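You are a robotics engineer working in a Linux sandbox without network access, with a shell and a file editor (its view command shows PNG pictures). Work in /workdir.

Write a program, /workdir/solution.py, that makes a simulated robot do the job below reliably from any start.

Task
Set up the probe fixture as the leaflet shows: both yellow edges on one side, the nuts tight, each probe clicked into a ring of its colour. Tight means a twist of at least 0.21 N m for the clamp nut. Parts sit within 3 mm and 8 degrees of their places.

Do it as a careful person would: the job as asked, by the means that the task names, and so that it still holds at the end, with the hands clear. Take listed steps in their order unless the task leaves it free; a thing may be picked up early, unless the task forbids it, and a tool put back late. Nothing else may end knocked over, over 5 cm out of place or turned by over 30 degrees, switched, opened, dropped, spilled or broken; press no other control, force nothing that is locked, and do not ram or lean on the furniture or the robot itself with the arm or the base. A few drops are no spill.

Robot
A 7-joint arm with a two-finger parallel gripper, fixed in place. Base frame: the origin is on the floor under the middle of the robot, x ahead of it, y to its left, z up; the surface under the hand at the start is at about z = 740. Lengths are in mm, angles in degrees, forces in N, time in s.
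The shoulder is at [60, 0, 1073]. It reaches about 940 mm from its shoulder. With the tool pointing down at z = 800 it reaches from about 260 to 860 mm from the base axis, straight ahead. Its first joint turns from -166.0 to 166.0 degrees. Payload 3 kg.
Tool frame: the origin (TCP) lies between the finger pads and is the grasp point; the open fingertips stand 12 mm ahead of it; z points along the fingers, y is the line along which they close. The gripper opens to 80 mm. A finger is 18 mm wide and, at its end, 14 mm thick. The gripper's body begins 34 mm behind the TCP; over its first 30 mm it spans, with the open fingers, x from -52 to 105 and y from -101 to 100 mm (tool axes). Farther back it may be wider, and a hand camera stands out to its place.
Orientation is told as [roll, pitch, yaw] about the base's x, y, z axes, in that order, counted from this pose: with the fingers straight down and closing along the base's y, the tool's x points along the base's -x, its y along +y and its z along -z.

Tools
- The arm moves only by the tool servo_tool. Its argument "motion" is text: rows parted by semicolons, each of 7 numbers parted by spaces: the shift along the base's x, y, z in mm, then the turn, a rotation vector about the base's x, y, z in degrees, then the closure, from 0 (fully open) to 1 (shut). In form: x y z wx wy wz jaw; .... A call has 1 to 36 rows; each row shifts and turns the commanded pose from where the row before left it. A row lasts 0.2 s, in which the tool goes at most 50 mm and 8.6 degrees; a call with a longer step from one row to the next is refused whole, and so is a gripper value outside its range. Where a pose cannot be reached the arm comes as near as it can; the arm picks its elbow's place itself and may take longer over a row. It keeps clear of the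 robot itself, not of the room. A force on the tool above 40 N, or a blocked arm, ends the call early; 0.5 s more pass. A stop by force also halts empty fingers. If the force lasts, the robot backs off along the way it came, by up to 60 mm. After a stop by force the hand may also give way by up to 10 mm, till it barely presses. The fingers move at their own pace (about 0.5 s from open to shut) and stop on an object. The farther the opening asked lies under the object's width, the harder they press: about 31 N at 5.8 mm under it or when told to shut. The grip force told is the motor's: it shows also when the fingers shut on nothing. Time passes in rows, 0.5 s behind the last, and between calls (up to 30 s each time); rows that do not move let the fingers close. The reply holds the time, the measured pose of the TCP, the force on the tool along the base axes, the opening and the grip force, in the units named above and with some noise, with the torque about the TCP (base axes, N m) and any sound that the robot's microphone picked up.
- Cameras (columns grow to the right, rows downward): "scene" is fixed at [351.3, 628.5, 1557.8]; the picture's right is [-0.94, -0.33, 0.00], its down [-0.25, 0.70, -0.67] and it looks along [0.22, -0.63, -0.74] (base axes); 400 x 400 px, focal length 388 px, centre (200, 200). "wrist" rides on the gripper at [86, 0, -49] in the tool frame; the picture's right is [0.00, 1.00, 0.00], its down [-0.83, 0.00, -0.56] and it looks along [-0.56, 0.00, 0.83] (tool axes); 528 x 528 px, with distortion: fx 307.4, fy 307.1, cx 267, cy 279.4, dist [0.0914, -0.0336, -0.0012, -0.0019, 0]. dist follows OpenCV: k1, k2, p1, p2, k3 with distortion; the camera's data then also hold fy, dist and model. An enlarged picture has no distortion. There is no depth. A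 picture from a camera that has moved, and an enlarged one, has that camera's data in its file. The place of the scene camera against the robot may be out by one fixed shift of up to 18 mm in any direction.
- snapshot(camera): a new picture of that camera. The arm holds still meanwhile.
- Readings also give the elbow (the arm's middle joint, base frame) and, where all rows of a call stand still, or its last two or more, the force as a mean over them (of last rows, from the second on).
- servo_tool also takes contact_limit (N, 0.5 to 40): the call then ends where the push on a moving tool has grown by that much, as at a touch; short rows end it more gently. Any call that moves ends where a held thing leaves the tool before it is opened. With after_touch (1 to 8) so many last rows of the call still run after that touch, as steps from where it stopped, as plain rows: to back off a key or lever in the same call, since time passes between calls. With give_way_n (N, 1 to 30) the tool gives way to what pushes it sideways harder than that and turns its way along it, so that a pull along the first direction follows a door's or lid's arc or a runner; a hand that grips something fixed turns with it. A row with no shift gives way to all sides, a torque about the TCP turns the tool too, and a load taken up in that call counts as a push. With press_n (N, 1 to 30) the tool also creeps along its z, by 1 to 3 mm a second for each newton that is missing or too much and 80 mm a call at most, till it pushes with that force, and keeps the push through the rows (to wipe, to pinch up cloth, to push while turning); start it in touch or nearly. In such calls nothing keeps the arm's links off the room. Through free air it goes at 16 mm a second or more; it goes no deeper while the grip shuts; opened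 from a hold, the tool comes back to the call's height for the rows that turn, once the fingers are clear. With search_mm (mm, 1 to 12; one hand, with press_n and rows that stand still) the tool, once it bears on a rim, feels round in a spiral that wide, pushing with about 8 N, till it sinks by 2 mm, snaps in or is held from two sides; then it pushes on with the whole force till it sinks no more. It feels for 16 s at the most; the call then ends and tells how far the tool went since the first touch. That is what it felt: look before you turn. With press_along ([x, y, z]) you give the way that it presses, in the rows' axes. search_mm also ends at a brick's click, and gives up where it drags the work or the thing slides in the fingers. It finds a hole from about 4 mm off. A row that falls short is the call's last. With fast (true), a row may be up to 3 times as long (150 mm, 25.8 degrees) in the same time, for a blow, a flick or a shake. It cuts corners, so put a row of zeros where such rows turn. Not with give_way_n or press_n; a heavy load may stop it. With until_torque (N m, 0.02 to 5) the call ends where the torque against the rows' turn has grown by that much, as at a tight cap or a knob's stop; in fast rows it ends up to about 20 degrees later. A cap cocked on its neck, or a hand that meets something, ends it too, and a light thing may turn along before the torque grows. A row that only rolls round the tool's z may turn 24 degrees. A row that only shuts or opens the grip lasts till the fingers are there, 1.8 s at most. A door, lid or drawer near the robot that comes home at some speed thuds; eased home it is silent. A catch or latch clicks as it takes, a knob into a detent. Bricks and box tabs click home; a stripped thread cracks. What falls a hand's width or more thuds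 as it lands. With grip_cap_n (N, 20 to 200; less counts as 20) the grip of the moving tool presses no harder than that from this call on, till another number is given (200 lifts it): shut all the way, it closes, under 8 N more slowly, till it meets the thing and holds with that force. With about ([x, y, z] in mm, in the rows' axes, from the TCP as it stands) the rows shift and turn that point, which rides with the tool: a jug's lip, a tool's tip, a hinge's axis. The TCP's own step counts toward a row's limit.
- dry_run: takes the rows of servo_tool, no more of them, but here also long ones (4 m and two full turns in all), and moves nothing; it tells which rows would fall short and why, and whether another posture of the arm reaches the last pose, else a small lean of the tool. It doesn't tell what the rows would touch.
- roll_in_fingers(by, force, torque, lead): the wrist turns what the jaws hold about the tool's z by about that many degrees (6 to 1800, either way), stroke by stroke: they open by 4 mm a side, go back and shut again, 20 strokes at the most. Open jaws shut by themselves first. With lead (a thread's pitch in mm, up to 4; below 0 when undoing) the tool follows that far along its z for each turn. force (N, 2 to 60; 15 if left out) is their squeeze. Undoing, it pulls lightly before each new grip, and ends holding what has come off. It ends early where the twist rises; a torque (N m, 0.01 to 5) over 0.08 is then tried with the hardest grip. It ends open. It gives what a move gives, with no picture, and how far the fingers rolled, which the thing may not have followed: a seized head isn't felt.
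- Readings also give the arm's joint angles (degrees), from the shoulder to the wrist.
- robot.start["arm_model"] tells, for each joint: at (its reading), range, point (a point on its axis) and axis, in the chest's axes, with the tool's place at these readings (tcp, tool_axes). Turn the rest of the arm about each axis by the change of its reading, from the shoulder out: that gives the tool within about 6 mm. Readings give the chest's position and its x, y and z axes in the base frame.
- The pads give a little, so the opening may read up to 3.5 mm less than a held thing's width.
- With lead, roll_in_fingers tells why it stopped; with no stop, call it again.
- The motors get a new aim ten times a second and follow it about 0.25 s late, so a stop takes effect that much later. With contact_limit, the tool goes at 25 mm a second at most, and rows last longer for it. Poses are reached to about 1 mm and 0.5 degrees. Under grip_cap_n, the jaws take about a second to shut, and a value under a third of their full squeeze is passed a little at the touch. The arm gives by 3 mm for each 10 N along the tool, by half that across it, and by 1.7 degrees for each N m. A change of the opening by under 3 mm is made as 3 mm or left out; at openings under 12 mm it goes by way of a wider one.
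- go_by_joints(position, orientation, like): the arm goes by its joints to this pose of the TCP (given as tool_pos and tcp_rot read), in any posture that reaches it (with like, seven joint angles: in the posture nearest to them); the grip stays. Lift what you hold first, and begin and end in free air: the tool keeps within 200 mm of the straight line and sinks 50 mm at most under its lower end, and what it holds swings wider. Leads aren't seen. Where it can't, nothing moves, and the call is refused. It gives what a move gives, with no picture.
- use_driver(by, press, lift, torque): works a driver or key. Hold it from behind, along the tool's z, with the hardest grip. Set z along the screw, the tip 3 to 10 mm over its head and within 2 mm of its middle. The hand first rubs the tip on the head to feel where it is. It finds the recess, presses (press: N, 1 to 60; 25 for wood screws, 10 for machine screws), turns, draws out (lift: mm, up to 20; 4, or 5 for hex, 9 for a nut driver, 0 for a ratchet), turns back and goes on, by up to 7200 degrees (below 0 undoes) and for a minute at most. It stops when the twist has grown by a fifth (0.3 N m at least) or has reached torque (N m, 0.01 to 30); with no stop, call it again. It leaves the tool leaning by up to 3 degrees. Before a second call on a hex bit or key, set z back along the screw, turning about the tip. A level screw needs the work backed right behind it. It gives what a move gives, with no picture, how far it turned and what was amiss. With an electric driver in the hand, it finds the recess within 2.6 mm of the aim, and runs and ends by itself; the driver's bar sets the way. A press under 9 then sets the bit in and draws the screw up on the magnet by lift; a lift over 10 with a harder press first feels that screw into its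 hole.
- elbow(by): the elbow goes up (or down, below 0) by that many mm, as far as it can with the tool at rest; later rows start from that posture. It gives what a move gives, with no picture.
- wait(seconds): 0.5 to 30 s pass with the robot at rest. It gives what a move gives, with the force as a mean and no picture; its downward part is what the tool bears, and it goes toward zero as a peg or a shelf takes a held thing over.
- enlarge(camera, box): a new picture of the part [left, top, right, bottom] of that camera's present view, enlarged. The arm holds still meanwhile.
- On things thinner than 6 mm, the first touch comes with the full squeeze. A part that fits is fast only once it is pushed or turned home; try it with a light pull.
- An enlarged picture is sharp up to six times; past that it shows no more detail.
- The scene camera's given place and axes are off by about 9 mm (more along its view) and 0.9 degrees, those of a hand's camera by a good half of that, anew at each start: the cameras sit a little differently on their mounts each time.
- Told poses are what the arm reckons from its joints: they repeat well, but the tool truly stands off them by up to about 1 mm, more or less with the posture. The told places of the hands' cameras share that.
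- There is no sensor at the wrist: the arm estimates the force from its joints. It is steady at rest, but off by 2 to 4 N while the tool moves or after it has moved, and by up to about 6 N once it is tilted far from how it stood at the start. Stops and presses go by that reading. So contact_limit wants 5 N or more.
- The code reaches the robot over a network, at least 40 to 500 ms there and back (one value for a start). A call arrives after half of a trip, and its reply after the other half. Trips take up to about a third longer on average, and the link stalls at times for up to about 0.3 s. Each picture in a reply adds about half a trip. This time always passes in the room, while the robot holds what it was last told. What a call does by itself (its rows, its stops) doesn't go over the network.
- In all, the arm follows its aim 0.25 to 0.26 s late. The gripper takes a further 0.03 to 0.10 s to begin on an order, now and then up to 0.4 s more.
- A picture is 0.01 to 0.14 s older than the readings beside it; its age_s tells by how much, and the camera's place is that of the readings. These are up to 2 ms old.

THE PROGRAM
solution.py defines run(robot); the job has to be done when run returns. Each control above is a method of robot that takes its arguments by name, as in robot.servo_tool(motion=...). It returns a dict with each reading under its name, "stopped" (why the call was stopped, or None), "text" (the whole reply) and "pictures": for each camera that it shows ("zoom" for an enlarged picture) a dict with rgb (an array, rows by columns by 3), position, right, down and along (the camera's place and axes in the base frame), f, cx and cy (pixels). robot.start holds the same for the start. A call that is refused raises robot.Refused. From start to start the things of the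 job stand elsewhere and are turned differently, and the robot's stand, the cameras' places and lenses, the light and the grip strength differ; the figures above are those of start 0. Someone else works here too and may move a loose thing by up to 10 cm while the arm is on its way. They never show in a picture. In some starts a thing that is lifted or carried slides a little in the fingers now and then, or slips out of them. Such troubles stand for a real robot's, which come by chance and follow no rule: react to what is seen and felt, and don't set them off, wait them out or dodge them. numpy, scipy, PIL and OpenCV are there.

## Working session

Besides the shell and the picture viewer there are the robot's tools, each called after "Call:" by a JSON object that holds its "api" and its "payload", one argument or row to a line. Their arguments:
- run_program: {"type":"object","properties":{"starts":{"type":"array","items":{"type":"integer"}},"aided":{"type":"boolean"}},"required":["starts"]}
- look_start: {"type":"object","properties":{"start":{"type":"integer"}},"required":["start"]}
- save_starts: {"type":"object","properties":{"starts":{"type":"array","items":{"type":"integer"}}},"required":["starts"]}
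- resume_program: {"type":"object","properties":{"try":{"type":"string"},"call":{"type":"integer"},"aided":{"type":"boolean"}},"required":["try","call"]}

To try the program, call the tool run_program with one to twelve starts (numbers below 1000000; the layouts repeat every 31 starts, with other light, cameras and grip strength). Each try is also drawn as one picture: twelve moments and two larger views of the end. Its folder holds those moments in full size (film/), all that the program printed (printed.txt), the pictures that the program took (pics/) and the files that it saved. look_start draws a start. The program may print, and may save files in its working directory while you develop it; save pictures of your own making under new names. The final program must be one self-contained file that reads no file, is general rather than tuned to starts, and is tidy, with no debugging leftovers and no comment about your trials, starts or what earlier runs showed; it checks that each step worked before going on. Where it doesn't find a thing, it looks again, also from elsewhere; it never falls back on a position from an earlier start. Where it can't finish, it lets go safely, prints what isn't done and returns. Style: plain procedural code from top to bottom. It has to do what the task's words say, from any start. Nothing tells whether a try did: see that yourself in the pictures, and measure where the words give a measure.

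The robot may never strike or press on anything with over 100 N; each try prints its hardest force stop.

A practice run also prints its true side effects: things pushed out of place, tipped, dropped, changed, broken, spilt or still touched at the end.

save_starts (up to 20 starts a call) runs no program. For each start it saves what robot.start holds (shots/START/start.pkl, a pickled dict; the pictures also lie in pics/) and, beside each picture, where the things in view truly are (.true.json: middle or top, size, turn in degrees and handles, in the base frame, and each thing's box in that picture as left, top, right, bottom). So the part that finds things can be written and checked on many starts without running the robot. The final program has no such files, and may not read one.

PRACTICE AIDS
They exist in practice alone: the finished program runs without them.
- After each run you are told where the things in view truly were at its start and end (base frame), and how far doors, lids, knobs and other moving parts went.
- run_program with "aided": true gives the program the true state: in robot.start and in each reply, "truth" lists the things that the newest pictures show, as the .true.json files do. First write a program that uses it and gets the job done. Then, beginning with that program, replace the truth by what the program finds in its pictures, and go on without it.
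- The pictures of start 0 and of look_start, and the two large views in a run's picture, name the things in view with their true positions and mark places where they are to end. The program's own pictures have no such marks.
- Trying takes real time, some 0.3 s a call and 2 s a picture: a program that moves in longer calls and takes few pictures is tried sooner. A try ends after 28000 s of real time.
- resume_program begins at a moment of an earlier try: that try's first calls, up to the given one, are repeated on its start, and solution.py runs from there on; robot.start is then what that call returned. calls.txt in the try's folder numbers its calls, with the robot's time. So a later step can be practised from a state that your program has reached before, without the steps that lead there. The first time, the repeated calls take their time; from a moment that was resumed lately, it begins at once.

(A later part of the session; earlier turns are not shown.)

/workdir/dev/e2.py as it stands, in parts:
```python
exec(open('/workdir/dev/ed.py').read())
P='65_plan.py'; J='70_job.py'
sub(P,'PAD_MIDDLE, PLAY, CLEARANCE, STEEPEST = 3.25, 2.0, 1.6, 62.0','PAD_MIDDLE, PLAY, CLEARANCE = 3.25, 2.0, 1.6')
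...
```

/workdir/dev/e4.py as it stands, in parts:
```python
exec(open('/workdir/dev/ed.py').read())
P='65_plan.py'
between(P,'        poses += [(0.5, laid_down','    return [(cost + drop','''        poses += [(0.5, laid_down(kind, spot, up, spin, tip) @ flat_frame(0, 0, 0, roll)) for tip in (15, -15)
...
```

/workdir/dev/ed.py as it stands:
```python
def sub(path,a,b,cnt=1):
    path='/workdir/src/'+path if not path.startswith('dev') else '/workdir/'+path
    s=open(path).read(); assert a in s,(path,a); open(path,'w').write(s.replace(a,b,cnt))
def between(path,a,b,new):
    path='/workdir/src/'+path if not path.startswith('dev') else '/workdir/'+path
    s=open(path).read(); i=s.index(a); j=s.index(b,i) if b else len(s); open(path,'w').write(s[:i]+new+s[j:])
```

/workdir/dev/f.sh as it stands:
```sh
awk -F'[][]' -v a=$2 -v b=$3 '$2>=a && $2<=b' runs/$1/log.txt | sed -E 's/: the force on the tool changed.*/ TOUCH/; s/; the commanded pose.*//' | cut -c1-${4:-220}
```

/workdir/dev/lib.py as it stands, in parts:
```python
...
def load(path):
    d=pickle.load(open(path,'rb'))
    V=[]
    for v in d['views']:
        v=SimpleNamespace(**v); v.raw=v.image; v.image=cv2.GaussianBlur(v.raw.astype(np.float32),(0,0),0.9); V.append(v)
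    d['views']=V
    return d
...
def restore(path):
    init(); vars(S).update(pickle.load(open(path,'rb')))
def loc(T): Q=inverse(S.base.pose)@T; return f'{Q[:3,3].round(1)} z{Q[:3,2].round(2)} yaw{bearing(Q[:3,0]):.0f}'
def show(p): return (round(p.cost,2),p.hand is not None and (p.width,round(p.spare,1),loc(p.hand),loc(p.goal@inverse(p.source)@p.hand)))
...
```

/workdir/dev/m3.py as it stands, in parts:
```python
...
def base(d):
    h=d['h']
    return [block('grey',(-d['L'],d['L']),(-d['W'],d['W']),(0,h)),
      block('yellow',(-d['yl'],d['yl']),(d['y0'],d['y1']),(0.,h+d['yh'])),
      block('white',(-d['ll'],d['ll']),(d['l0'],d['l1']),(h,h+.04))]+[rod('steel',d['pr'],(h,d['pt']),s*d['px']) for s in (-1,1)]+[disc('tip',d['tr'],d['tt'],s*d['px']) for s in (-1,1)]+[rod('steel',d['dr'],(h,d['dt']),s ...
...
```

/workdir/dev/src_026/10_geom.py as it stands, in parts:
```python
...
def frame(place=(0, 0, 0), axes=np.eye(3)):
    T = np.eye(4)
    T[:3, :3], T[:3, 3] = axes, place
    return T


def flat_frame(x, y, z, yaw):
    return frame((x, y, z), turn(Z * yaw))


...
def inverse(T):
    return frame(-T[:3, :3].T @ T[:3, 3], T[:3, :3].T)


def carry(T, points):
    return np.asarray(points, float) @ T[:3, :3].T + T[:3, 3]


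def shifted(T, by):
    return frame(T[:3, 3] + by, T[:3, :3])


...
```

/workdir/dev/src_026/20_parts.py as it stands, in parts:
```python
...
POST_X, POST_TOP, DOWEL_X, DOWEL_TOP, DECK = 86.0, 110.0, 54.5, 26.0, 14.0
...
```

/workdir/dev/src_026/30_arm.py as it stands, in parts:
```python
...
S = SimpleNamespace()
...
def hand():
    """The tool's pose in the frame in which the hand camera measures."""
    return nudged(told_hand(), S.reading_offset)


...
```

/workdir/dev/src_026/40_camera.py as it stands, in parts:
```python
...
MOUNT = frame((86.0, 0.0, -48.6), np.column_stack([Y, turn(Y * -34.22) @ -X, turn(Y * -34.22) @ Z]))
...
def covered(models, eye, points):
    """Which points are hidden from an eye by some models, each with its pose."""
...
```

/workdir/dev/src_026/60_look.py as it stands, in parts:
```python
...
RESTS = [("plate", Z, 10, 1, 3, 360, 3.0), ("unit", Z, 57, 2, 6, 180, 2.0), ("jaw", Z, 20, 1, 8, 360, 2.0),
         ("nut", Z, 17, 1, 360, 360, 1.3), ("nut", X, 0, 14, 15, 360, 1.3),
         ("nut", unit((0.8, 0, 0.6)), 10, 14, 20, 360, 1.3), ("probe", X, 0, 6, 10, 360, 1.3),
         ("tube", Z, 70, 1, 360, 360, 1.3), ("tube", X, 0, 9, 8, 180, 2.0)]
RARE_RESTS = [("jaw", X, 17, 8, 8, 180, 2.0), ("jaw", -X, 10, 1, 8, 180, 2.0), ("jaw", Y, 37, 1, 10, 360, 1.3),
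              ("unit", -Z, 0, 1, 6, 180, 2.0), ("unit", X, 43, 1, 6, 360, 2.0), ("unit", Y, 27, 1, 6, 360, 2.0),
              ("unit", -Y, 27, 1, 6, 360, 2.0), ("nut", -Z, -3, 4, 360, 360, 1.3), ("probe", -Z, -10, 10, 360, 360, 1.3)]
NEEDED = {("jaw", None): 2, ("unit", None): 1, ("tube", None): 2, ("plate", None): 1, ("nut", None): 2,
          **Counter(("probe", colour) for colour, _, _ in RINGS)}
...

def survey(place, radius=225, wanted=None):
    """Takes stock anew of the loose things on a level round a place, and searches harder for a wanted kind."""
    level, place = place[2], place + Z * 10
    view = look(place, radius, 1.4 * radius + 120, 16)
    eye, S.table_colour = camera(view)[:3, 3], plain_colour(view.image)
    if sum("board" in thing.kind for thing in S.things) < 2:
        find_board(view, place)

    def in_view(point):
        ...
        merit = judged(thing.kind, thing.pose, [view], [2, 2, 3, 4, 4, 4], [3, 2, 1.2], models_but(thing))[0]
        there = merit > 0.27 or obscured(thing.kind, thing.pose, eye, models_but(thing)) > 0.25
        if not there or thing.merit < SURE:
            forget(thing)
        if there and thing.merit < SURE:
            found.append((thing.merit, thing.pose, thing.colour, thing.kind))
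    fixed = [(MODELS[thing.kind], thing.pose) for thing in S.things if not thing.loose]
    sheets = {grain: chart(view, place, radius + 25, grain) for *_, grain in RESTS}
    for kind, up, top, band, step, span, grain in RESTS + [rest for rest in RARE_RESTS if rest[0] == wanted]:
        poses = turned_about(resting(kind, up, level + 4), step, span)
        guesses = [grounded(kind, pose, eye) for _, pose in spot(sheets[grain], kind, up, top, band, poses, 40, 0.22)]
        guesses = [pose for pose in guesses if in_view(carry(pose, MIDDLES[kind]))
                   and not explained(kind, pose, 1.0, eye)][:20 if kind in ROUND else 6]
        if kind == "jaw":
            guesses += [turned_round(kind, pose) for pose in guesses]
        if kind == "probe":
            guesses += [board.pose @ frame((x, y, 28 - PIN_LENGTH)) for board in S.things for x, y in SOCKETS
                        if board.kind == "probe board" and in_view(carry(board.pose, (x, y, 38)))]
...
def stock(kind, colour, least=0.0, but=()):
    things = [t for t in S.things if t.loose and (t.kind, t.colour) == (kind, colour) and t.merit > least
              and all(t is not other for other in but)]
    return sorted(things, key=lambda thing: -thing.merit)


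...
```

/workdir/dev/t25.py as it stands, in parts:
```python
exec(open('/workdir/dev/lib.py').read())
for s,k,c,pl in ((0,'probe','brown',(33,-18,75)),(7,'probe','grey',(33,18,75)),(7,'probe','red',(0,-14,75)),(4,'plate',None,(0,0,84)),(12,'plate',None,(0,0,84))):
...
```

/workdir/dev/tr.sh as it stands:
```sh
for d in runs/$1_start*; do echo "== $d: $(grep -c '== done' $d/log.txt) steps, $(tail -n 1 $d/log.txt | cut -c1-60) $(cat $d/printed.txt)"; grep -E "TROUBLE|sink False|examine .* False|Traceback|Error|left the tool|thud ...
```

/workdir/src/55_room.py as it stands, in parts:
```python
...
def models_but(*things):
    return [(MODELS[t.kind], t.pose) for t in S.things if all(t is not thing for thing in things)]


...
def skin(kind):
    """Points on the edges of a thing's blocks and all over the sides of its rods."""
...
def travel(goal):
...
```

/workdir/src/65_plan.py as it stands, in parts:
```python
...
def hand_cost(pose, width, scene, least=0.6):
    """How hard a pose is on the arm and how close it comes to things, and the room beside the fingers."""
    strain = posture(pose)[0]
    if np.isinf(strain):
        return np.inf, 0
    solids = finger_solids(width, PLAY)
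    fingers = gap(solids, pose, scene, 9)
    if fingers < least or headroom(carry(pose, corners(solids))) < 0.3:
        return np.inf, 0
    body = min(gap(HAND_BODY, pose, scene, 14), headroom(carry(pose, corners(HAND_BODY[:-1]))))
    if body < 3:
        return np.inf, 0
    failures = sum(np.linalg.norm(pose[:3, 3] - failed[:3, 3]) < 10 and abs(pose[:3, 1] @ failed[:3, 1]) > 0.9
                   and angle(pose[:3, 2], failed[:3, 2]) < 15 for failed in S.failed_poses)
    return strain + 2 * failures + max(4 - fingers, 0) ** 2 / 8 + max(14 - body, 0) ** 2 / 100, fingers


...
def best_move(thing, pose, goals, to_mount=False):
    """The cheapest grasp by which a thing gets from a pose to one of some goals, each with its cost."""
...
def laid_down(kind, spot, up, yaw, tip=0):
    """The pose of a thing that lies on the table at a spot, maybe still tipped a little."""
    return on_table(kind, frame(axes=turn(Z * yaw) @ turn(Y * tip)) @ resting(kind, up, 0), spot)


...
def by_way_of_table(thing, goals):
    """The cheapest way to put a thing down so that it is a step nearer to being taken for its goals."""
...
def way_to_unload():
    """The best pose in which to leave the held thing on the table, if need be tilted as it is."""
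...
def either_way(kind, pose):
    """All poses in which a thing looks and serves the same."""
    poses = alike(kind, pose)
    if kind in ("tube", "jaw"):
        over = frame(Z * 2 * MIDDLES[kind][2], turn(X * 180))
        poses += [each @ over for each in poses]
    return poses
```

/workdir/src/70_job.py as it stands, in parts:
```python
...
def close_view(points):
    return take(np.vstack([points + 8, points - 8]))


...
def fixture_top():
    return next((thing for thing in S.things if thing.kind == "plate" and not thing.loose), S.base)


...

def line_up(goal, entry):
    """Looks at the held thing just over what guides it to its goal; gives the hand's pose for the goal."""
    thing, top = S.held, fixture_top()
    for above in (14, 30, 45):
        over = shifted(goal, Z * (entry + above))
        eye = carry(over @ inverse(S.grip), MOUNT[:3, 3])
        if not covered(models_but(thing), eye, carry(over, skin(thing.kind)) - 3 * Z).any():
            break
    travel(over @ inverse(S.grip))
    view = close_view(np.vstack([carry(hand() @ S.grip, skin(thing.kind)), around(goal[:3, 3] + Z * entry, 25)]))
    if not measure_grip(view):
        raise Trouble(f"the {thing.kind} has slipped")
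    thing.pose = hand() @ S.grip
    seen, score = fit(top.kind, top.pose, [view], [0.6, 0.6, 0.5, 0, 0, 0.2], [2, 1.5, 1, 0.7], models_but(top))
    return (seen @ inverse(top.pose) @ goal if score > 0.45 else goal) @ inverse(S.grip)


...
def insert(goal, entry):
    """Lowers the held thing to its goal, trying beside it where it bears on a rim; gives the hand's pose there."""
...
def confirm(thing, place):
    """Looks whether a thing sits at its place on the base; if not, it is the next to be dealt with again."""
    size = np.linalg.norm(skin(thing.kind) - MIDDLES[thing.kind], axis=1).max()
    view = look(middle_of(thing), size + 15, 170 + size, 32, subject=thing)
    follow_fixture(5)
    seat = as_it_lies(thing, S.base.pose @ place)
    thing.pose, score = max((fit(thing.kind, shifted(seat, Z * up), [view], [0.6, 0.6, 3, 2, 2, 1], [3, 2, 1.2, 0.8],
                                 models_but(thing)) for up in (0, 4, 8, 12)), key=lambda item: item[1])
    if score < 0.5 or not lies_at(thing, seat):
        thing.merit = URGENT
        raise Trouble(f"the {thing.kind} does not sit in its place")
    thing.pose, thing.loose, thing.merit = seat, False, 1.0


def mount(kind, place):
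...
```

```bash
cd /workdir && python - <<'E'
import sys; sys.path.insert(0,'dev')
from ed import *
between('70_job.py','def line_up','    view = close_view(np.vstack([carry(hand() @ S.grip','''def line_up(goal, entry):
    """Looks at the held thing just over what guides it to its goal; gives the hand's pose for the goal."""
    def unseen(pose):
        eye = carry(pose @ inverse(S.grip), MOUNT[:3, 3])
        return covered(models_but(thing), eye, carry(pose, skin(thing.kind)) - 3 * Z).mean() + pose[2, 3] / 400

    thing, top = S.held, fixture_top()
    travel(min((shifted(goal, Z * (entry + above)) for above in (14, 30, 45)), key=unseen) @ inverse(S.grip))
''')
sub('65_plan.py','failed[:3, 3]) < 10','failed[:3, 3]) < 12')
sub('dev/lib.py',"vars(S).update(pickle.load(open(path,'rb')))","vars(S).update(pickle.load(open(path,'rb'))); S.failed_poses=[]")
E
cat > dev/t26.py <<'E'
exec(open('/workdir/dev/lib.py').read())
restore('runs/026_start12/end.pkl'); B=S.base.pose; t=time.time()
print([(x.kind,x.colour,round(x.merit,2)) for x in S.things if x.loose])
j=stock('nut',None)[0]; G=[(0,p) for p in either_way('nut',B@frame((86,0,94)))]
print(loc(j.pose),show(best_move(j,j.pose,G,True)),show(by_way_of_table(j,G)),time.time()-t)
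print(loc([x for x in S.things if x.kind=='leaflet'][0].pose))
restore('runs/026_start12/s0036.pkl'); B=S.base.pose
print([(x.kind,x.colour,round(x.merit,2),loc(x.pose)) for x in S.things if x.loose and x.kind!='probe'])
for j in stock('jaw',None):
    G=[(0,p) for p in either_way('jaw',B@flat_frame(-DOWEL_X,0,DECK,0))]
    print(loc(j.pose),show(best_move(j,j.pose,G,True)),show(by_way_of_table(j,G)),time.time()-t)
restore('runs/026_start5/s0635.pkl'); B=S.base.pose
j=stock('probe','blue')[0]
j.pose=laid_down('probe',carry(B,(55,-120,0)),X,30)
G=[(up / 8, shifted(pose, Z * up)) for pose in either_way('probe', B@frame((0,14,75))) for up in (0, 4, 7,10)]
p=best_move(j,j.pose,G,True); print(show(p))
S.held=j; S.grip=inverse(p.hand)@p.source; S.held_width=12
H=shifted(p.goal@inverse(S.grip),Z*30); hand=lambda:H
t=time.time(); q=way_to_unload(); print(loc(q),loc(q@inverse(S.grip)),time.time()-t)
E
python dev/t26.py
```

```text
[('probe', 'brown', np.float64(0.71)), ('probe', 'grey', np.float64(0.71)), ('probe', 'grey', np.float64(0.7)), ('probe', 'brown', np.float64(0.66)), ('probe', 'black', np.float64(0.61)), ('nut', None, np.float64(0.73)), ('probe', 'red', np.float64(0.61)), ('probe', 'black', np.float64(0.67)), ('tube', None, np.float64(0.73)), ('tube', None, np.float64(0.73)), ('tube', None, np.float64(0.6)), ('tube', None, np.float64(0.72)), ('tube', None, np.float64(0.61)), ('tube', None, np.float64(0.62)), ('probe', 'blue', np.float64(0.71))]
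[180.1 167.6  12. ] z[-1.    0.03 -0.  ] yaw-88 (inf, False) (np.float64(6.55), (17, np.float64(2.7), '[171.5 167.1  23.5] z[ 0.01  0.26 -0.97] yaw-92', '[  -1.7 -194.6   25.4] z[ 0.06 -0.25 -0.97] yaw104')) 12.722576379776001
[-11.9 216.9   6. ] z[-0.02 -0.87  0.49] yaw-1
[('nut', None, np.float64(0.92), '[440.3  94.    2.5] z[-0.05 -0.01  1.  ] yaw45'), ('nut', None, np.float64(0.61), '[152.6 168.2  11.1] z[ 1.   -0.02  0.03] yaw-108'), ('jaw', None, np.float64(0.86), '[-318.4  -37.6   10.2] z[ 0.01 -0.01  1.  ] yaw-174'), ('tube', None, np.float64(0.62), '[-370.2   68.4    9.6] z[0.01 0.   1.  ] yaw45'), ('unit', None, np.float64(0.58), '[-244.    -1.1    9.9] z[-0.01  0.01  1.  ] yaw91'), ('plate', None, np.float64(0.55), '[-325.1  135.7   20.4] z[ 0.01 -0.02  1.  ] yaw4'), ('tube', None, np.float64(0.73), '[-357.8  -95.9   14. ] z[1.   0.05 0.02] yaw98'), ('tube', None, np.float64(0.73), '[-340.4  -95.1   14.9] z[1.   0.05 0.02] yaw99'), ('jaw', None, np.float64(0.67), '[-397.3 -107.4    6.8] z[ 0.06 -0.17  0.98] yaw-174'), ('tube', None, np.float64(0.61), '[-404.4   40.5    9.8] z[ 0.   -0.01  1.  ] yaw45')]
[-318.4  -37.6   10.2] z[ 0.01 -0.01  1.  ] yaw-174 (inf, False) (inf, False) 107.58475589752197
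[-397.3 -107.4    6.8] z[ 0.06 -0.17  0.98] yaw-174 (np.float64(1.52), (73.6, 9, '[-400.4 -110.9   25. ] z[ 0.33  0.19 -0.93] yaw2', '[-50.2  -0.   32.3] z[-0.38  0.   -0.92] yaw180')) (np.float64(2.01), (20, np.float64(4.4), '[-396.2 -110.5   24.8] z[-0.06  0.17 -0.98] yaw-85', '[   2.1 -197.1   18.2] z[ 0.  0. -1.] yaw-135')) 118.23814868927002
(np.float64(3.9), (12, 9, '[  59.6 -128.1   16.4] z[-0.35  0.61 -0.71] yaw120', '[  0.   24.6 113.3] z[-0.   -0.71 -0.71] yaw90'))
[  51.  -135.     5.8] z[ 1. -0.  0.] yaw0 [  89.3 -135.    16.4] z[-0.71  0.   -0.71] yaw180 0.08671927452087402
```

```bash
cd /workdir && python - <<'E'
import sys; sys.path.insert(0,'dev')
from ed import *
sub('60_look.py','''def survey(place,''','''def all_mounted(kind):
    needed = sum(count for (each, _), count in NEEDED.items() if each == kind)
    return sum(thing.kind == kind and not thing.loose for thing in S.things) >= needed


def survey(place,''')
sub('60_look.py','''    for kind, up, top, band, step, span, grain in RESTS + [rest for rest in RARE_RESTS if rest[0] == wanted]:
''','''    rests = [rest for rest in RESTS if not all_mounted(rest[0])] + [rest for rest in RARE_RESTS if rest[0] == wanted]
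    for kind, up, top, band, step, span, grain in rests:
''')
sub('70_job.py','''    thing.pose, thing.loose, thing.merit = seat, False, 1.0
''','''    thing.pose, thing.loose, thing.merit = seat, False, 1.0
    S.things = [other for other in S.things if not (other.loose and all_mounted(other.kind))]
''')
E
python dev/build.py dev/log.py; rm -rf runs/00* runs/01*
```

```text
1892 lines
```

Call:
{"api": "run_program", "payload": {
  "starts": [12,5,8,10,14,16,17,18],
  "aided": true
}}

```text
start 12: the program ran to its end; ended at 1928 s after 930 calls; force stops 0; side effects: none; picture: runs/027_start12/film.png
truly, at the start (base frame, mm): nest jaw middle [57.0, 733.0, 757.0], turned -39.0 degrees; spacer tube middle [163.0, 840.0, 783.0], turned 138.0 degrees; nest jaw middle [163.0, 729.0, 758.0], turned -39.0 degrees; spacer tube middle [207.0, 836.0, 783.0], turned 32.0 degrees; master unit middle [247.0, 699.0, 777.0], turned 46.0 degrees; probe plate middle [286.0, 851.0, 765.0], turned -42.0 degrees; clamp nut middle [799.0, 284.0, 749.0], turned 142.0 degrees; clamp nut middle [659.0, 528.0, 753.0], turned -136.0 degrees; brown probe middle [662.0, 342.0, 754.0], turned -7.0 degrees; black probe middle [390.0, 272.0, 746.0], turned 159.0 degrees; grey probe middle [695.0, 272.0, 754.0], turned 108.0 degrees; brown probe middle [648.0, 218.0, 754.0], turned 145.0 degrees; black probe middle [633.0, 400.0, 754.0], turned 75.0 degrees; grey probe middle [619.0, 303.0, 754.0], turned 129.0 degrees; red probe middle [681.0, 248.0, 754.0], turned 36.0 degrees; blue probe middle [629.0, 234.0, 754.0], turned 86.0 degrees
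truly, at the end (base frame, mm): nest jaw middle [383.0, 560.0, 764.0], turned 133.0 degrees; spacer tube middle [473.0, 462.0, 789.0], turned 136.0 degrees; nest jaw middle [447.0, 490.0, 764.0], turned -47.0 degrees; spacer tube middle [356.0, 588.0, 789.0], turned -135.0 degrees; master unit middle [415.0, 525.0, 783.0], turned 133.0 degrees; probe plate middle [414.0, 526.0, 829.0], turned -47.0 degrees; clamp nut middle [356.0, 588.0, 842.0], turned 87.0 degrees; clamp nut middle [473.0, 462.0, 842.0], turned 176.0 degrees; brown probe middle [378.0, 538.0, 837.0], turned -75.0 degrees; black probe middle [392.0, 550.0, 837.0], turned -92.0 degrees; grey probe middle [405.0, 562.0, 837.0], turned -30.0 degrees; brown probe middle [423.0, 489.0, 837.0], turned -75.0 degrees; black probe middle [437.0, 501.0, 837.0], turned -75.0 degrees; grey probe middle [450.0, 514.0, 837.0], turned 14.0 degrees; red probe middle [404.0, 516.0, 837.0], turned -160.0 degrees; blue probe middle [424.0, 535.0, 837.0], turned -16.0 degrees

start 5: the program ran to its end; ended at 1370 s after 717 calls; force stops 0; side effects: none; picture: runs/027_start5/film.png
truly, at the start (base frame, mm): nest jaw middle [476.0, 244.0, 750.0], turned -14.0 degrees; spacer tube middle [698.0, 324.0, 783.0], turned 111.0 degrees; nest jaw middle [596.0, 256.0, 758.0], turned 11.0 degrees; spacer tube middle [779.0, 105.0, 775.0], turned 74.0 degrees; master unit middle [617.0, 146.0, 777.0], turned 144.0 degrees; probe plate middle [755.0, 235.0, 765.0], turned -90.0 degrees; clamp nut middle [686.0, -268.0, 756.0], turned 26.0 degrees; clamp nut middle [764.0, -447.0, 756.0], turned 34.0 degrees; brown probe middle [580.0, -370.0, 754.0], turned 83.0 degrees; black probe middle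 [440.0, -242.0, 746.0], turned -62.0 degrees; grey probe middle [558.0, -423.0, 754.0], turned 15.0 degrees; brown probe middle [605.0, -445.0, 754.0], turned -28.0 degrees; black probe middle [791.0, -250.0, 746.0], turned -76.0 degrees; grey probe middle [661.0, -483.0, 754.0], turned 87.0 degrees; red probe middle [658.0, -360.0, 754.0], turned -40.0 degrees; blue probe middle [666.0, -422.0, 754.0], turned 88.0 degrees
truly, at the end (base frame, mm): nest jaw middle [620.0, -122.0, 764.0], turned -90.0 degrees; spacer tube middle [620.0, -160.0, 789.0], turned -158.0 degrees; nest jaw middle [620.0, -26.0, 764.0], turned 90.0 degrees; spacer tube middle [619.0, 12.0, 789.0], turned -127.0 degrees; master unit middle [620.0, -74.0, 783.0], turned 90.0 degrees; probe plate middle [620.0, -74.0, 829.0], turned -90.0 degrees; clamp nut middle [620.0, -160.0, 842.0], turned -53.0 degrees; clamp nut middle [620.0, 12.0, 842.0], turned -124.0 degrees; brown probe middle [602.0, -41.0, 837.0], turned -165.0 degrees; black probe middle [620.0, -41.0, 837.0], turned -148.0 degrees; grey probe middle [638.0, -107.0, 837.0], turned -59.0 degrees; brown probe middle [602.0, -107.0, 837.0], turned -151.0 degrees; black probe middle [620.0, -107.0, 837.0], turned -165.0 degrees; grey probe middle [638.0, -41.0, 837.0], turned 0.0 degrees; red probe middle [606.0, -74.0, 837.0], turned -15.0 degrees; blue probe middle [634.0, -74.0, 837.0], turned 15.0 degrees

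start 8: the program ran to its end; ended at 1686 s after 888 calls; force stops 0; side effects: none; picture: runs/027_start8/film.png
truly, at the start (base frame, mm): nest jaw middle [491.0, 258.0, 750.0], turned -172.0 degrees; spacer tube middle [523.0, 395.0, 783.0], turned -135.0 degrees; nest jaw middle [591.0, 318.0, 758.0], turned -1.0 degrees; spacer tube middle [671.0, 329.0, 783.0], turned -134.0 degrees; master unit middle [624.0, 175.0, 777.0], turned 100.0 degrees; probe plate middle [755.0, 285.0, 765.0], turned -90.0 degrees; clamp nut middle [790.0, -322.0, 756.0], turned 128.0 degrees; clamp nut middle [675.0, -250.0, 756.0], turned 54.0 degrees; brown probe middle [582.0, -290.0, 754.0], turned 11.0 degrees; black probe middle [497.0, -219.0, 746.0], turned -135.0 degrees; grey probe middle [611.0, -311.0, 754.0], turned 77.0 degrees; brown probe middle [549.0, -378.0, 754.0], turned -8.0 degrees; black probe middle [676.0, -355.0, 754.0], turned -11.0 degrees; grey probe middle [553.0, -413.0, 754.0], turned -43.0 degrees; red probe middle [660.0, -405.0, 754.0], turned 77.0 degrees; blue probe middle [666.0, -292.0, 754.0], turned 45.0 degrees
truly, at the end (base frame, mm): nest jaw middle [620.0, -73.0, 764.0], turned -90.0 degrees; spacer tube middle [620.0, -111.0, 789.0], turned 75.0 degrees; nest jaw middle [620.0, 23.0, 764.0], turned 90.0 degrees; spacer tube middle [620.0, 61.0, 789.0], turned 171.0 degrees; master unit middle [620.0, -24.0, 783.0], turned 90.0 degrees; probe plate middle [620.0, -25.0, 829.0], turned -90.0 degrees; clamp nut middle [620.0, 61.0, 842.0], turned -134.0 degrees; clamp nut middle [620.0, -111.0, 842.0], turned 60.0 degrees; brown probe middle [602.0, 8.0, 837.0], turned -118.0 degrees; black probe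 middle [620.0, 8.0, 837.0], turned -150.0 degrees; grey probe middle [638.0, 8.0, 837.0], turned -45.0 degrees; brown probe middle [602.0, -58.0, 837.0], turned -143.0 degrees; black probe middle [620.0, -58.0, 837.0], turned -135.0 degrees; grey probe middle [638.0, -58.0, 837.0], turned -15.0 degrees; red probe middle [606.0, -25.0, 837.0], turned 15.0 degrees; blue probe middle [634.0, -25.0, 837.0], turned 14.0 degrees

start 10: the program ran to its end; ended at 2913 s after 1613 calls; force stops 0; side effects: none; picture: runs/027_start10/film.png
truly, at the start (base frame, mm): nest jaw middle [197.0, 581.0, 755.0], turned -151.0 degrees; spacer tube middle [395.0, 638.0, 783.0], turned 64.0 degrees; nest jaw middle [273.0, 621.0, 758.0], turned -42.0 degrees; spacer tube middle [229.0, 744.0, 775.0], turned 64.0 degrees; master unit middle [402.0, 540.0, 774.0], turned 48.0 degrees; probe plate middle [403.0, 735.0, 765.0], turned -45.0 degrees; clamp nut middle [695.0, 249.0, 756.0], turned 145.0 degrees; clamp nut middle [841.0, 206.0, 756.0], turned -9.0 degrees; brown probe middle [765.0, 126.0, 754.0], turned 122.0 degrees; black probe middle [553.0, 228.0, 746.0], turned 145.0 degrees; grey probe middle [785.0, 230.0, 754.0], turned 28.0 degrees; brown probe middle [754.0, 210.0, 754.0], turned -6.0 degrees; black probe middle [774.0, 370.0, 754.0], turned 0.0 degrees; grey probe middle [725.0, 220.0, 754.0], turned -135.0 degrees; red probe middle [814.0, 170.0, 754.0], turned 93.0 degrees; blue probe middle [757.0, 76.0, 754.0], turned 37.0 degrees
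truly, at the end (base frame, mm): nest jaw middle [560.0, 386.0, 764.0], turned -44.0 degrees; spacer tube middle [587.0, 360.0, 789.0], turned 50.0 degrees; nest jaw middle [492.0, 454.0, 764.0], turned 135.0 degrees; spacer tube middle [465.0, 481.0, 789.0], turned -119.0 degrees; master unit middle [525.0, 421.0, 783.0], turned 135.0 degrees; probe plate middle [526.0, 421.0, 829.0], turned -45.0 degrees; clamp nut middle [465.0, 481.0, 842.0], turned 169.0 degrees; clamp nut middle [587.0, 360.0, 842.0], turned 118.0 degrees; brown probe middle [537.0, 385.0, 837.0], turned -106.0 degrees; black probe middle [503.0, 444.0, 837.0], turned -122.0 degrees; grey probe middle [562.0, 411.0, 837.0], turned -30.0 degrees; brown probe middle [490.0, 431.0, 837.0], turned 31.0 degrees; black probe middle [550.0, 398.0, 837.0], turned -134.0 degrees; grey probe middle [515.0, 457.0, 837.0], turned -4.0 degrees; red probe middle [516.0, 411.0, 837.0], turned -61.0 degrees; blue probe middle [536.0, 431.0, 837.0], turned -3.0 degrees

start 14: the program ran to its end; ended at 1343 s after 699 calls; force stops 0; side effects: none; picture: runs/027_start14/film.png
truly, at the start (base frame, mm): nest jaw middle [474.0, 452.0, 750.0], turned 45.0 degrees; spacer tube middle [649.0, 565.0, 775.0], turned 173.0 degrees; nest jaw middle [580.0, 474.0, 758.0], turned -15.0 degrees; spacer tube middle [681.0, 513.0, 783.0], turned 41.0 degrees; master unit middle [668.0, 411.0, 777.0], turned 1.0 degrees; probe plate middle [755.0, 435.0, 765.0], turned -90.0 degrees; clamp nut middle [779.0, -215.0, 756.0], turned 42.0 degrees; clamp nut middle [797.0, -106.0, 756.0], turned 172.0 degrees; brown probe middle [674.0, -283.0, 754.0], turned 27.0 degrees; black probe middle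 [443.0, -30.0, 746.0], turned -53.0 degrees; grey probe middle [672.0, -151.0, 754.0], turned 80.0 degrees; brown probe middle [545.0, -183.0, 754.0], turned 23.0 degrees; black probe middle [770.0, -314.0, 748.0], turned -83.0 degrees; grey probe middle [603.0, -218.0, 754.0], turned 19.0 degrees; red probe middle [652.0, -210.0, 754.0], turned -40.0 degrees; blue probe middle [575.0, -136.0, 754.0], turned 86.0 degrees
truly, at the end (base frame, mm): nest jaw middle [619.0, 77.0, 764.0], turned -90.0 degrees; spacer tube middle [619.0, 39.0, 789.0], turned 110.0 degrees; nest jaw middle [620.0, 173.0, 764.0], turned 90.0 degrees; spacer tube middle [620.0, 210.0, 789.0], turned 20.0 degrees; master unit middle [620.0, 125.0, 783.0], turned -90.0 degrees; probe plate middle [620.0, 126.0, 829.0], turned -90.0 degrees; clamp nut middle [620.0, 211.0, 842.0], turned 76.0 degrees; clamp nut middle [619.0, 39.0, 842.0], turned -91.0 degrees; brown probe middle [602.0, 159.0, 837.0], turned 165.0 degrees; black probe middle [620.0, 159.0, 837.0], turned -130.0 degrees; grey probe middle [638.0, 159.0, 837.0], turned -45.0 degrees; brown probe middle [602.0, 93.0, 837.0], turned -149.0 degrees; black probe middle [620.0, 93.0, 837.0], turned -165.0 degrees; grey probe middle [638.0, 93.0, 837.0], turned 91.0 degrees; red probe middle [606.0, 126.0, 837.0], turned 15.0 degrees; blue probe middle [634.0, 126.0, 837.0], turned -15.0 degrees

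start 16: the program ran to its end; ended at 2830 s after 1232 calls; force stops 0; side effects: none; picture: runs/027_start16/film.png
truly, at the start (base frame, mm): nest jaw middle [473.0, 235.0, 750.0], turned 18.0 degrees; spacer tube middle [667.0, 262.0, 783.0], turned -77.0 degrees; nest jaw middle [593.0, 258.0, 758.0], turned 0.0 degrees; spacer tube middle [569.0, 349.0, 783.0], turned 13.0 degrees; master unit middle [617.0, 160.0, 777.0], turned -2.0 degrees; probe plate middle [757.0, 233.0, 765.0], turned -90.0 degrees; clamp nut middle [678.0, -452.0, 756.0], turned 57.0 degrees; clamp nut middle [774.0, -450.0, 756.0], turned -144.0 degrees; brown probe middle [583.0, -457.0, 754.0], turned 61.0 degrees; black probe middle [562.0, -211.0, 746.0], turned 96.0 degrees; grey probe middle [673.0, -368.0, 754.0], turned 5.0 degrees; brown probe middle [646.0, -337.0, 754.0], turned 31.0 degrees; black probe middle [682.0, -539.0, 746.0], turned 93.0 degrees; grey probe middle [608.0, -421.0, 754.0], turned -21.0 degrees; red probe middle [543.0, -475.0, 754.0], turned -38.0 degrees; blue probe middle [544.0, -403.0, 754.0], turned 102.0 degrees
truly, at the end (base frame, mm): nest jaw middle [620.0, -28.0, 764.0], turned 89.0 degrees; spacer tube middle [619.0, 10.0, 789.0], turned 173.0 degrees; nest jaw middle [619.0, -124.0, 764.0], turned -91.0 degrees; spacer tube middle [618.0, -161.0, 789.0], turned 134.0 degrees; master unit middle [620.0, -76.0, 783.0], turned -91.0 degrees; probe plate middle [620.0, -76.0, 829.0], turned -91.0 degrees; clamp nut middle [620.0, 10.0, 842.0], turned 165.0 degrees; clamp nut middle [618.0, -162.0, 842.0], turned 59.0 degrees; brown probe middle [583.0, -457.0, 754.0], turned 61.0 degrees; black probe middle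 [620.0, -44.0, 837.0], turned 75.0 degrees; grey probe middle [637.0, -110.0, 837.0], turned -45.0 degrees; brown probe middle [602.0, -43.0, 837.0], turned -165.0 degrees; black probe middle [682.0, -539.0, 746.0], turned 93.0 degrees; grey probe middle [638.0, -44.0, 837.0], turned -1.0 degrees; red probe middle [543.0, -475.0, 754.0], turned -38.0 degrees; blue probe middle [544.0, -403.0, 754.0], turned 102.0 degrees
Not done: black probe, brown probe, blue probe, red probe; no black probe is to be seen.

start 17: the program ran to its end; ended at 1400 s after 653 calls; force stops 0; side effects: none; picture: runs/027_start17/film.png
truly, at the start (base frame, mm): nest jaw middle [540.0, 472.0, 758.0], turned -154.0 degrees; spacer tube middle [660.0, 367.0, 783.0], turned -157.0 degrees; nest jaw middle [527.0, 379.0, 758.0], turned 107.0 degrees; spacer tube middle [681.0, 450.0, 783.0], turned -39.0 degrees; master unit middle [660.0, 235.0, 774.0], turned -7.0 degrees; probe plate middle [763.0, 375.0, 765.0], turned -90.0 degrees; clamp nut middle [808.0, -238.0, 748.0], turned -151.0 degrees; clamp nut middle [742.0, -230.0, 756.0], turned 57.0 degrees; brown probe middle [645.0, -192.0, 754.0], turned 13.0 degrees; black probe middle [579.0, -78.0, 746.0], turned 146.0 degrees; grey probe middle [596.0, -310.0, 754.0], turned 74.0 degrees; brown probe middle [617.0, -249.0, 754.0], turned -67.0 degrees; black probe middle [774.0, -121.0, 754.0], turned -60.0 degrees; grey probe middle [596.0, -186.0, 754.0], turned 26.0 degrees; red probe middle [539.0, -271.0, 754.0], turned -17.0 degrees; blue probe middle [564.0, -189.0, 754.0], turned -89.0 degrees
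truly, at the end (base frame, mm): nest jaw middle [620.0, 27.0, 764.0], turned -90.0 degrees; spacer tube middle [619.0, 162.0, 789.0], turned -173.0 degrees; nest jaw middle [620.0, 123.0, 764.0], turned 90.0 degrees; spacer tube middle [620.0, -11.0, 789.0], turned 51.0 degrees; master unit middle [620.0, 75.0, 783.0], turned -90.0 degrees; probe plate middle [619.0, 74.0, 829.0], turned -90.0 degrees; clamp nut middle [620.0, -11.0, 842.0], turned -41.0 degrees; clamp nut middle [619.0, 161.0, 842.0], turned -64.0 degrees; brown probe middle [601.0, 107.0, 837.0], turned -121.0 degrees; black probe middle [620.0, 41.0, 837.0], turned -33.0 degrees; grey probe middle [637.0, 108.0, 837.0], turned 15.0 degrees; brown probe middle [601.0, 41.0, 837.0], turned -178.0 degrees; black probe middle [619.0, 107.0, 837.0], turned -150.0 degrees; grey probe middle [638.0, 42.0, 837.0], turned -1.0 degrees; red probe middle [605.0, 74.0, 837.0], turned 15.0 degrees; blue probe middle [633.0, 75.0, 837.0], turned -14.0 degrees

start 18: the program ran to its end; ended at 1582 s after 812 calls; force stops 0; side effects: none; picture: runs/027_start18/film.png
truly, at the start (base frame, mm): nest jaw middle [200.0, 675.0, 758.0], turned -41.0 degrees; spacer tube middle [132.0, 718.0, 775.0], turned 59.0 degrees; nest jaw middle [224.0, 565.0, 755.0], turned -130.0 degrees; spacer tube middle [226.0, 737.0, 783.0], turned -71.0 degrees; master unit middle [333.0, 655.0, 777.0], turned 30.0 degrees; probe plate middle [369.0, 762.0, 765.0], turned -38.0 degrees; clamp nut middle [730.0, 400.0, 756.0], turned 96.0 degrees; clamp nut middle [811.0, 220.0, 756.0], turned -170.0 degrees; brown probe middle [764.0, 156.0, 754.0], turned 26.0 degrees; black probe middle [566.0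, 234.0, 749.0], turned 137.0 degrees; grey probe middle [709.0, 162.0, 754.0], turned 105.0 degrees; brown probe middle [740.0, 127.0, 754.0], turned 67.0 degrees; black probe middle [857.0, 307.0, 754.0], turned 83.0 degrees; grey probe middle [761.0, 257.0, 754.0], turned 114.0 degrees; red probe middle [721.0, 288.0, 754.0], turned 84.0 degrees; blue probe middle [790.0, 174.0, 754.0], turned 102.0 degrees
truly, at the end (base frame, mm): nest jaw middle [459.0, 489.0, 764.0], turned 135.0 degrees; spacer tube middle [432.0, 516.0, 789.0], turned 6.0 degrees; nest jaw middle [526.0, 422.0, 764.0], turned -45.0 degrees; spacer tube middle [552.0, 394.0, 789.0], turned 4.0 degrees; master unit middle [492.0, 456.0, 783.0], turned -45.0 degrees; probe plate middle [492.0, 455.0, 829.0], turned -45.0 degrees; clamp nut middle [552.0, 395.0, 842.0], turned 15.0 degrees; clamp nut middle [431.0, 517.0, 842.0], turned -61.0 degrees; brown probe middle [456.0, 466.0, 837.0], turned -75.0 degrees; black probe middle [469.0, 479.0, 837.0], turned -29.0 degrees; grey probe middle [528.0, 445.0, 837.0], turned -44.0 degrees; brown probe middle [502.0, 419.0, 837.0], turned -66.0 degrees; black probe middle [515.0, 432.0, 837.0], turned -105.0 degrees; grey probe middle [481.0, 492.0, 837.0], turned 5.0 degrees; red probe middle [482.0, 445.0, 837.0], turned -74.0 degrees; blue probe middle [502.0, 465.0, 837.0], turned -15.0 degrees
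```

```bash
cd /workdir; bash dev/tr.sh 027 | cut -c1-120 | awk '/^==/{n=0} n++<50'
```

```text
== runs/027_start10: 17 steps, [1613] memory 562 
[15] TROUBLE in calibrate the camera could not be calibrated
[78]    servo_tool {} z 899.0 F [0.6, -2.9, -2.5] w 0.0 heard: thud | stopped in row 6: the held thing left the tool
[78] TROUBLE in travel the arm did not get to its pose
[144]  sink False left 9.1 off [-0.36  0.37]
[205]  sink False left 18.7 off [-0.2   0.26]
[212]  sink False left 20.2 off [-0.2   0.19]
[216]  sink False left 16.8 off [ 0.3  -0.71]
[222]  sink False left 19.1 off [ 1.05 -1.01]
[228]  sink False left 20.2 off [0.15 0.29]
[233]  sink False left 20.0 off [0.   0.19]
[260]    servo_tool {} z 939.6 F [1.6, -1.2, -0.4] w 0.0 heard: thud | stopped in row 7: the held thing left the tool
[260] TROUBLE in travel the arm did not get to its pose
[358]  sink False left 24.8 off [ 0.52 -0.14]
[366]  sink False left 26.0 off [0.31 0.04]
[370]  sink False left 26.1 off [ 0.21 -0.16]
[374]  sink False left 26.2 off [ 0.26 -0.06]
[378]  sink False left 26.1 off [ 0.46 -0.36]
[384]  sink False left 26.1 off [ 0.41 -0.16]
[387]  sink False left 26.0 off [ 0.16 -0.16]
[393]  sink False left 26.0 off [ 0.36 -0.16]
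[403]  sink False left 25.9 off [0.3  0.14]
[409]  sink False left 25.7 off [ 0.1  -0.16]
[412]  sink False left 25.7 off [0.45 0.5 ]
[418]  sink False left 25.5 off [0.15 0.2 ]
[421]  sink False left 25.8 off [ 0.4  -0.06]
[427]  sink False left 25.7 off [ 0.05 -0.23]
[433]  sink False left 25.8 off [0.25 0.17]
[434] TROUBLE in insert the plate does not go in
[474]  sink False left 24.8 off [0.4  0.22]
[481]  sink False left 24.5 off [-0.05 -0.03]
[484]  sink False left 24.6 off [ 0.15 -0.73]
[585]  sink False left 8.4 off [0.54 0.2 ]
[658]  sink False left 12.1 off [-0.16 -0.4 ]
[665]  sink False left 12.4 off [-0.28  0.42]
[670]  sink False left 12.3 off [ 0.22 -0.18]
[673]  sink False left 12.3 off [0.07 0.02]
[677]  sink False left 12.5 off [-0.33  0.02]
[681]  sink False left 4.9 off [1.12 0.02]
[687]  sink False left 5.1 off [-0.03  0.72]
[692]  sink False left 7.1 off [0.27 0.52]
[702]  sink False left 5.4 off [0.91 0.28]
[707]  sink False left 5.6 off [0.41 0.18]
[710]  sink False left 10.2 off [ 0.16 -0.65]
[716]  sink False left 9.7 off [ 0.66 -0.25]
[719]  sink False left 9.3 off [0.01 0.08]
[724]  sink False left 8.6 off [ 0.86 -0.28]
[730]  sink False left 7.4 off [ 0.06 -0.18]
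[731] TROUBLE in insert the probe does not go in
[771]  sink False left 12.3 off [ 1.13 -0.34]
== runs/027_start12: 17 steps, [930] memory 560 
[42] TROUBLE in fetch the hand cannot get at the jaw
[87] examine tube None False 0.74 [-357.3  -96.2   14.5]
[93] examine tube None False 0.74 [-339.7  -95.3   15.4]
[99] examine tube None False 0.72 [-386.3  -98.9   18.5]
[200] TROUBLE in confirm the tube does not sit in its place
[272] TROUBLE in pick the plate is no longer where it was
[282] examine plate None False 0.79 [  -0.4 -193.5    0.7]
[327]    servo_tool {} z 860.1 F [2.5, -0.6, 2.3] w 0.0 stopped in row 7: the held thing left the tool
[327] TROUBLE in travel the arm did not get to its pose
[418]    servo_tool {} z 793.9 F [3.3, -1.0, -0.2] w 0.0 stopped in row 3: the held thing left the tool
[418] TROUBLE in pick the fingers did not keep the nut
[674]    servo_tool {} z 840.1 F [0.8, -2.2, 1.1] w 0.0 stopped in row 7: the held thing left the tool
[674] TROUBLE in travel the arm did not get to its pose
== runs/027_start14: 17 steps, [699] memory 561 
[126] examine tube None False 0.73 [-339.   -93.    15.6]
[447] TROUBLE in pick the probe is no longer where it was
[457] examine probe grey False 0.83 [  26.6 -121.6    6.7]
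== runs/027_start16: 13 steps, [1232] memory 571 Not done: black probe, brown probe, blue probe, red probe; no black pro
[42] TROUBLE in fetch the hand cannot get at the jaw
[582] examine probe black False 0.38 [ 36.6   4.1 138.6]
[654] TROUBLE in locate no black probe is to be seen
[736] TROUBLE in locate no black probe is to be seen
[819] TROUBLE in locate no black probe is to be seen
[901] TROUBLE in locate no black probe is to be seen
[983] TROUBLE in locate no black probe is to be seen
[1066] TROUBLE in locate no black probe is to be seen
[1148] TROUBLE in locate no black probe is to be seen
[1231] TROUBLE in locate no black probe is to be seen
== runs/027_start17: 17 steps, [653] memory 560 
== runs/027_start18: 17 steps, [812] memory 560 
[104]  sink False left 9.0 off [-0.33 -0.52]
[673]  sink False left 8.5 off [0.28 0.03]
[682]  sink False left 8.8 off [ 0.32 -0.02]
[685]  sink False left 8.8 off [-0.08 -0.12]
[688]  sink False left 8.8 off [0.17 0.09]
[691]  sink False left 8.8 off [-0.33  0.09]
[694]  sink False left 8.8 off [ 0.32 -0.52]
[698]  sink False left 8.8 off [ 0.87 -0.62]
[702]  sink False left 8.6 off [ 0.47 -0.02]
[711]  sink False left 8.2 off [ 0.51 -0.6 ]
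[717]  sink False left 5.4 off [ 0.11 -0.8 ]
[721]  sink False left 8.3 off [ 0.06 -0.04]
[724]  sink False left 8.4 off [ 0.26 -0.04]
[728]  sink False left 8.6 off [-0.19 -0.2 ]
[731]  sink False left 8.4 off [ 0.36 -0.36]
== runs/027_start5: 17 steps, [717] memory 571 
== runs/027_start8: 17 steps, [888] memory 561 
[55]    servo_tool {} z 795.1 F [-0.5, 0.6, 2.1] w 0.0 stopped in row 3: the held thing left the tool
[55] TROUBLE in pick the fingers did not keep the jaw
[184]    servo_tool {} z 939.4 F [0.3, 2.5, 1.6] w 0.0 heard: thud | stopped in row 12: the held thing left the tool
[184] TROUBLE in travel the arm did not get to its pose
[303]    servo_tool {} z 862.7 F [0.9, 0.8, 0.5] w 0.0 stopped in row 4: the held thing left the tool
[303] TROUBLE in travel the arm did not get to its pose
[645] TROUBLE in pick the fingers met something beside the probe
[713]    servo_tool {} z 858.3 F [1.9, 0.3, 0.4] w 0.0 hardest press of base, trunk or arm so far: 45 N | stops so far: 
[713] TROUBLE in travel the arm did not get to its pose
```

```bash
cd /workdir && bash dev/f.sh 027_start8 690 730 330; bash dev/f.sh 027_start10 0 60 200;  grep calibrate runs/02[5-7]*/log.txt | cut -c1-200
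```

```text
[690]    servo_tool {'contact_limit': 8} z 855.9 F [-1.6, -1.9, 23.8] w 10.4 hardest press of base, trunk or arm so far: 45 N | stops so far: 1
[696]  fit follow_fixture plate 0.92 d [-0.28  0.03  0.2 ] w [ 0.   0.  -0.1]
[696]  fit confirm probe 0.85 d [0.   0.02 0.39] w [-0. -0.  0.]
[696]  fit confirm probe 0.86 d [-0.17 -0.06 -3.26] w [ 0.  -0.2 -0. ]
[696]  fit confirm probe 0.53 d [0.03 0.1  0.94] w [-0.9  0.5 -0. ]
[696]  fit confirm probe 0.52 d [-0.09  0.04 -2.34] w [-0.7 -0.  -0. ]
[696]  confirmed probe [33.  0. 75.] z[0. 0. 1.] yaw0.3 cpu 177 real 1387 t 1390.9
[696] == done black
[702]  board [ 0.7 -0.4  0. ] 0.65
[702] examine probe brown True 0.85 [375.2 -72.1  14. ] z[-0.99  0.14  0.01] yaw-86.3
[702] pick probe cost 5.17 w 12 spare 5.2 hand [358.8 -69.8  22.7] z[-0.14  0.02 -0.99] yaw172.1 ->  [  73.8 -124.3   14.5] z[ 0.07 -0.11 -0.99] yaw-59.7
[705]  fit pick probe 0.97 d [0.07 0.06 0.  ] w [-0.   0.   0.1]
[708]  settle [-0.05 -0.71  0.66] [-0.06  0.08 -0.08]
[709]    servo_tool {'contact_limit': 8} z 762.3 F [1.0, 1.9, 1.2] w 20.5 hardest press of base, trunk or arm so far: 45 N | stops so far: 1
[711]  picked w 10.4 F [-0.5, 1.0, 0.2] 44.8
[713]    servo_tool {} z 858.3 F [1.9, 0.3, 0.4] w 0.0 hardest press of base, trunk or arm so far: 45 N | stops so far: 1 | stopped in row 15: the held thing left the tool
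[713] TROUBLE in travel the arm did not get to its pose hand [ 175.3 -104.3  119. ] z[-0.01 -0.07 -1.  ] yaw-105.1 [8.0, 16.4, -30.5, 135.2, 13.1, 35.2, -17.2]
[719] survey [ 172. -115.    0.] 160 probe red:70 blue:72 brown:86
[725]  board [ 0.7 -0.1  0. ] 0.65
[725] examine probe brown True 0.94 [ 248.5 -149.4    6.3] z[-0.72  0.69  0.01] yaw-130.1
[729]  fit follow_fixture plate 0.98 d [0.08 0.11 0.12] w [0.  0.  0.1]
[15] TROUBLE in calibrate the camera could not be calibrated hand [ 69.2 -26.3 258.3] z[-0.07  0.02 -1.  ] yaw-13.0 [37.5, 15.0, -3.3, 111.2, 6.3, 53.6, -91.3]
[19]  fit follow_fixture base 0.57 d [ 1.53 -0.75  0.13] w [0.  0.  0.1]
[40] calibrate [526.5 418.9 735. ] -45.11 [  0.7   5.6 -12.9]
[40] leaflet [ 79.3 222.4  -6.5] z[ 0.05 -0.92  0.39] yaw2.4
[43] survey [315.  40.   0.] nut:93 nut:74 black:73 grey:72 blue:70 grey:70 brown:70 brown:65 red:64 tube:48 black:44 tube:43
[46] survey [-315.   40.    0.] nut:93 nut:74 black:73 grey:72 blue:70 grey:70 brown:70 brown:65 red:64 tube:48 black:44 tube:43 unit:74 jaw:92 jaw:72 tube:77 plate:70 tube:58 tube:43
[49] survey [ 120. -130.    0.] nut:93 nut:74 black:73 grey:72 blue:70 grey:70 brown:70 brown:65 red:64 tube:48 black:44 tube:43 unit:74 jaw:92 jaw:72 tube:77 plate:70 tube:58 tube:43 tube:47
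[52] survey [-120. -130.    0.] nut:93 nut:74 black:73 grey:72 blue:70 grey:70 brown:70 brown:65 red:64 tube:48 black:44 tube:43 unit:74 jaw:92 jaw:72 tube:77 plate:70 tube:43 tube:47 tube:58 tube:56 
[55] survey [ 430. -140.    0.] nut:93 nut:74 black:73 grey:72 blue:70 grey:70 brown:70 brown:65 red:64 tube:48 black:44 tube:43 unit:74 jaw:92 jaw:72 tube:77 plate:70 tube:43 tube:47 tube:58 tube:56 
[58] survey [-430. -140.    0.] nut:93 nut:74 black:73 grey:72 blue:70 grey:70 brown:70 brown:65 red:64 tube:48 black:44 tube:43 unit:74 jaw:92 jaw:72 tube:77 plate:70 tube:47 tube:58 tube:56 tube:45 
runs/025_start0/log.txt:[15] calibrate [621.5 -23.4 738.9] -89.78 [ 1.2 -1.9 -1.4]
runs/025_start1/log.txt:[15] calibrate [618.1 -76.  738.7] -90.78 [ 3.9 -1.9  1.8]
runs/025_start12/log.txt:[15] calibrate [419.3 526.7 740.1] -44.95 [-2.7  1.1 10. ]
runs/025_start19/log.txt:[15] calibrate [420.2 528.1 739.7] -44.93 [ 2.4  1.6 11.5]
runs/025_start21/log.txt:[15] calibrate [621.1  74.6 738.5] -90.15 [ 0.3 -0.1  1.3]
runs/025_start22/log.txt:[18] calibrate [421.5 525.9 739.9] -45.06 [ 1.8 -5.7 11.7]
runs/025_start23/log.txt:[15] calibrate [618.7 -25.7 739.1] -90.2 [ 2.4 -1.  -5.3]
runs/025_start3/log.txt:[15] calibrate [620.8  23.6 739. ] -89.23 [1.3 6.2 5.6]
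runs/025_start4/log.txt:[15] calibrate [420.1 525.5 739.3] -45.03 [-0.7  5.1  2.9]
runs/025_start7/log.txt:[15] calibrate [621.3 -26.6 740.1] -90.23 [ 2.9 -2.7 -2.3]
runs/026_start0/log.txt:[15] calibrate [621.5 -23.5 738.9] -89.79 [ 1.2 -2.1 -1.4]
runs/026_start12/log.txt:[15] calibrate [419.1 526.6 740.1] -44.86 [-2.9  1.2 10. ]
runs/026_start2/log.txt:[15] calibrate [618.4  75.4 738.8] -89.88 [-3.3  1.8  5. ]
runs/026_start22/log.txt:[18] calibrate [421.4 525.9 739.7] -45.12 [ 1.9 -5.6 11.7]
runs/026_start23/log.txt:[15] calibrate [618.7 -25.6 739.1] -90.16 [ 2.3 -1.2 -5.2]
runs/026_start5/log.txt:[15] calibrate [619.7 -74.2 739.2] -90.08 [ 0.6 -1.1 -2.5]
runs/027_start10/log.txt:[15] TROUBLE in calibrate the camera could not be calibrated hand [ 69.2 -26.3 258.3] z[-0.07  0.02 -1.  ] yaw-13.0 [37.5, 15.0, -3.3, 111.2, 6.3, 53.6, -91.3]
runs/027_start10/log.txt:[40] calibrate [526.5 418.9 735. ] -45.11 [  0.7   5.6 -12.9]
runs/027_start12/log.txt:[15] calibrate [419.4 526.5 740. ] -44.95 [-2.7  1.1 10. ]
runs/027_start14/log.txt:[15] calibrate [620.8 125.9 739.5] -89.94 [-4.3  1.5  1.8]
runs/027_start16/log.txt:[15] calibrate [619.5 -73.9 739.8] -90.31 [ 2.5  2.1 -1.5]
runs/027_start17/log.txt:[15] calibrate [620.2  76.3 739.2] -89.51 [4.5 0.6 7.1]
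runs/027_start18/log.txt:[15] calibrate [491.1 455.8 739.2] -44.67 [-0.8  6.  -8.6]
runs/027_start5/log.txt:[15] calibrate [619.8 -74.2 739.2] -90.11 [ 0.7 -1.1 -2.5]
runs/027_start8/log.txt:[18] calibrate [619.3 -24.1 739.4] -90.21 [ -2.2  -3.9 -11.3]
```

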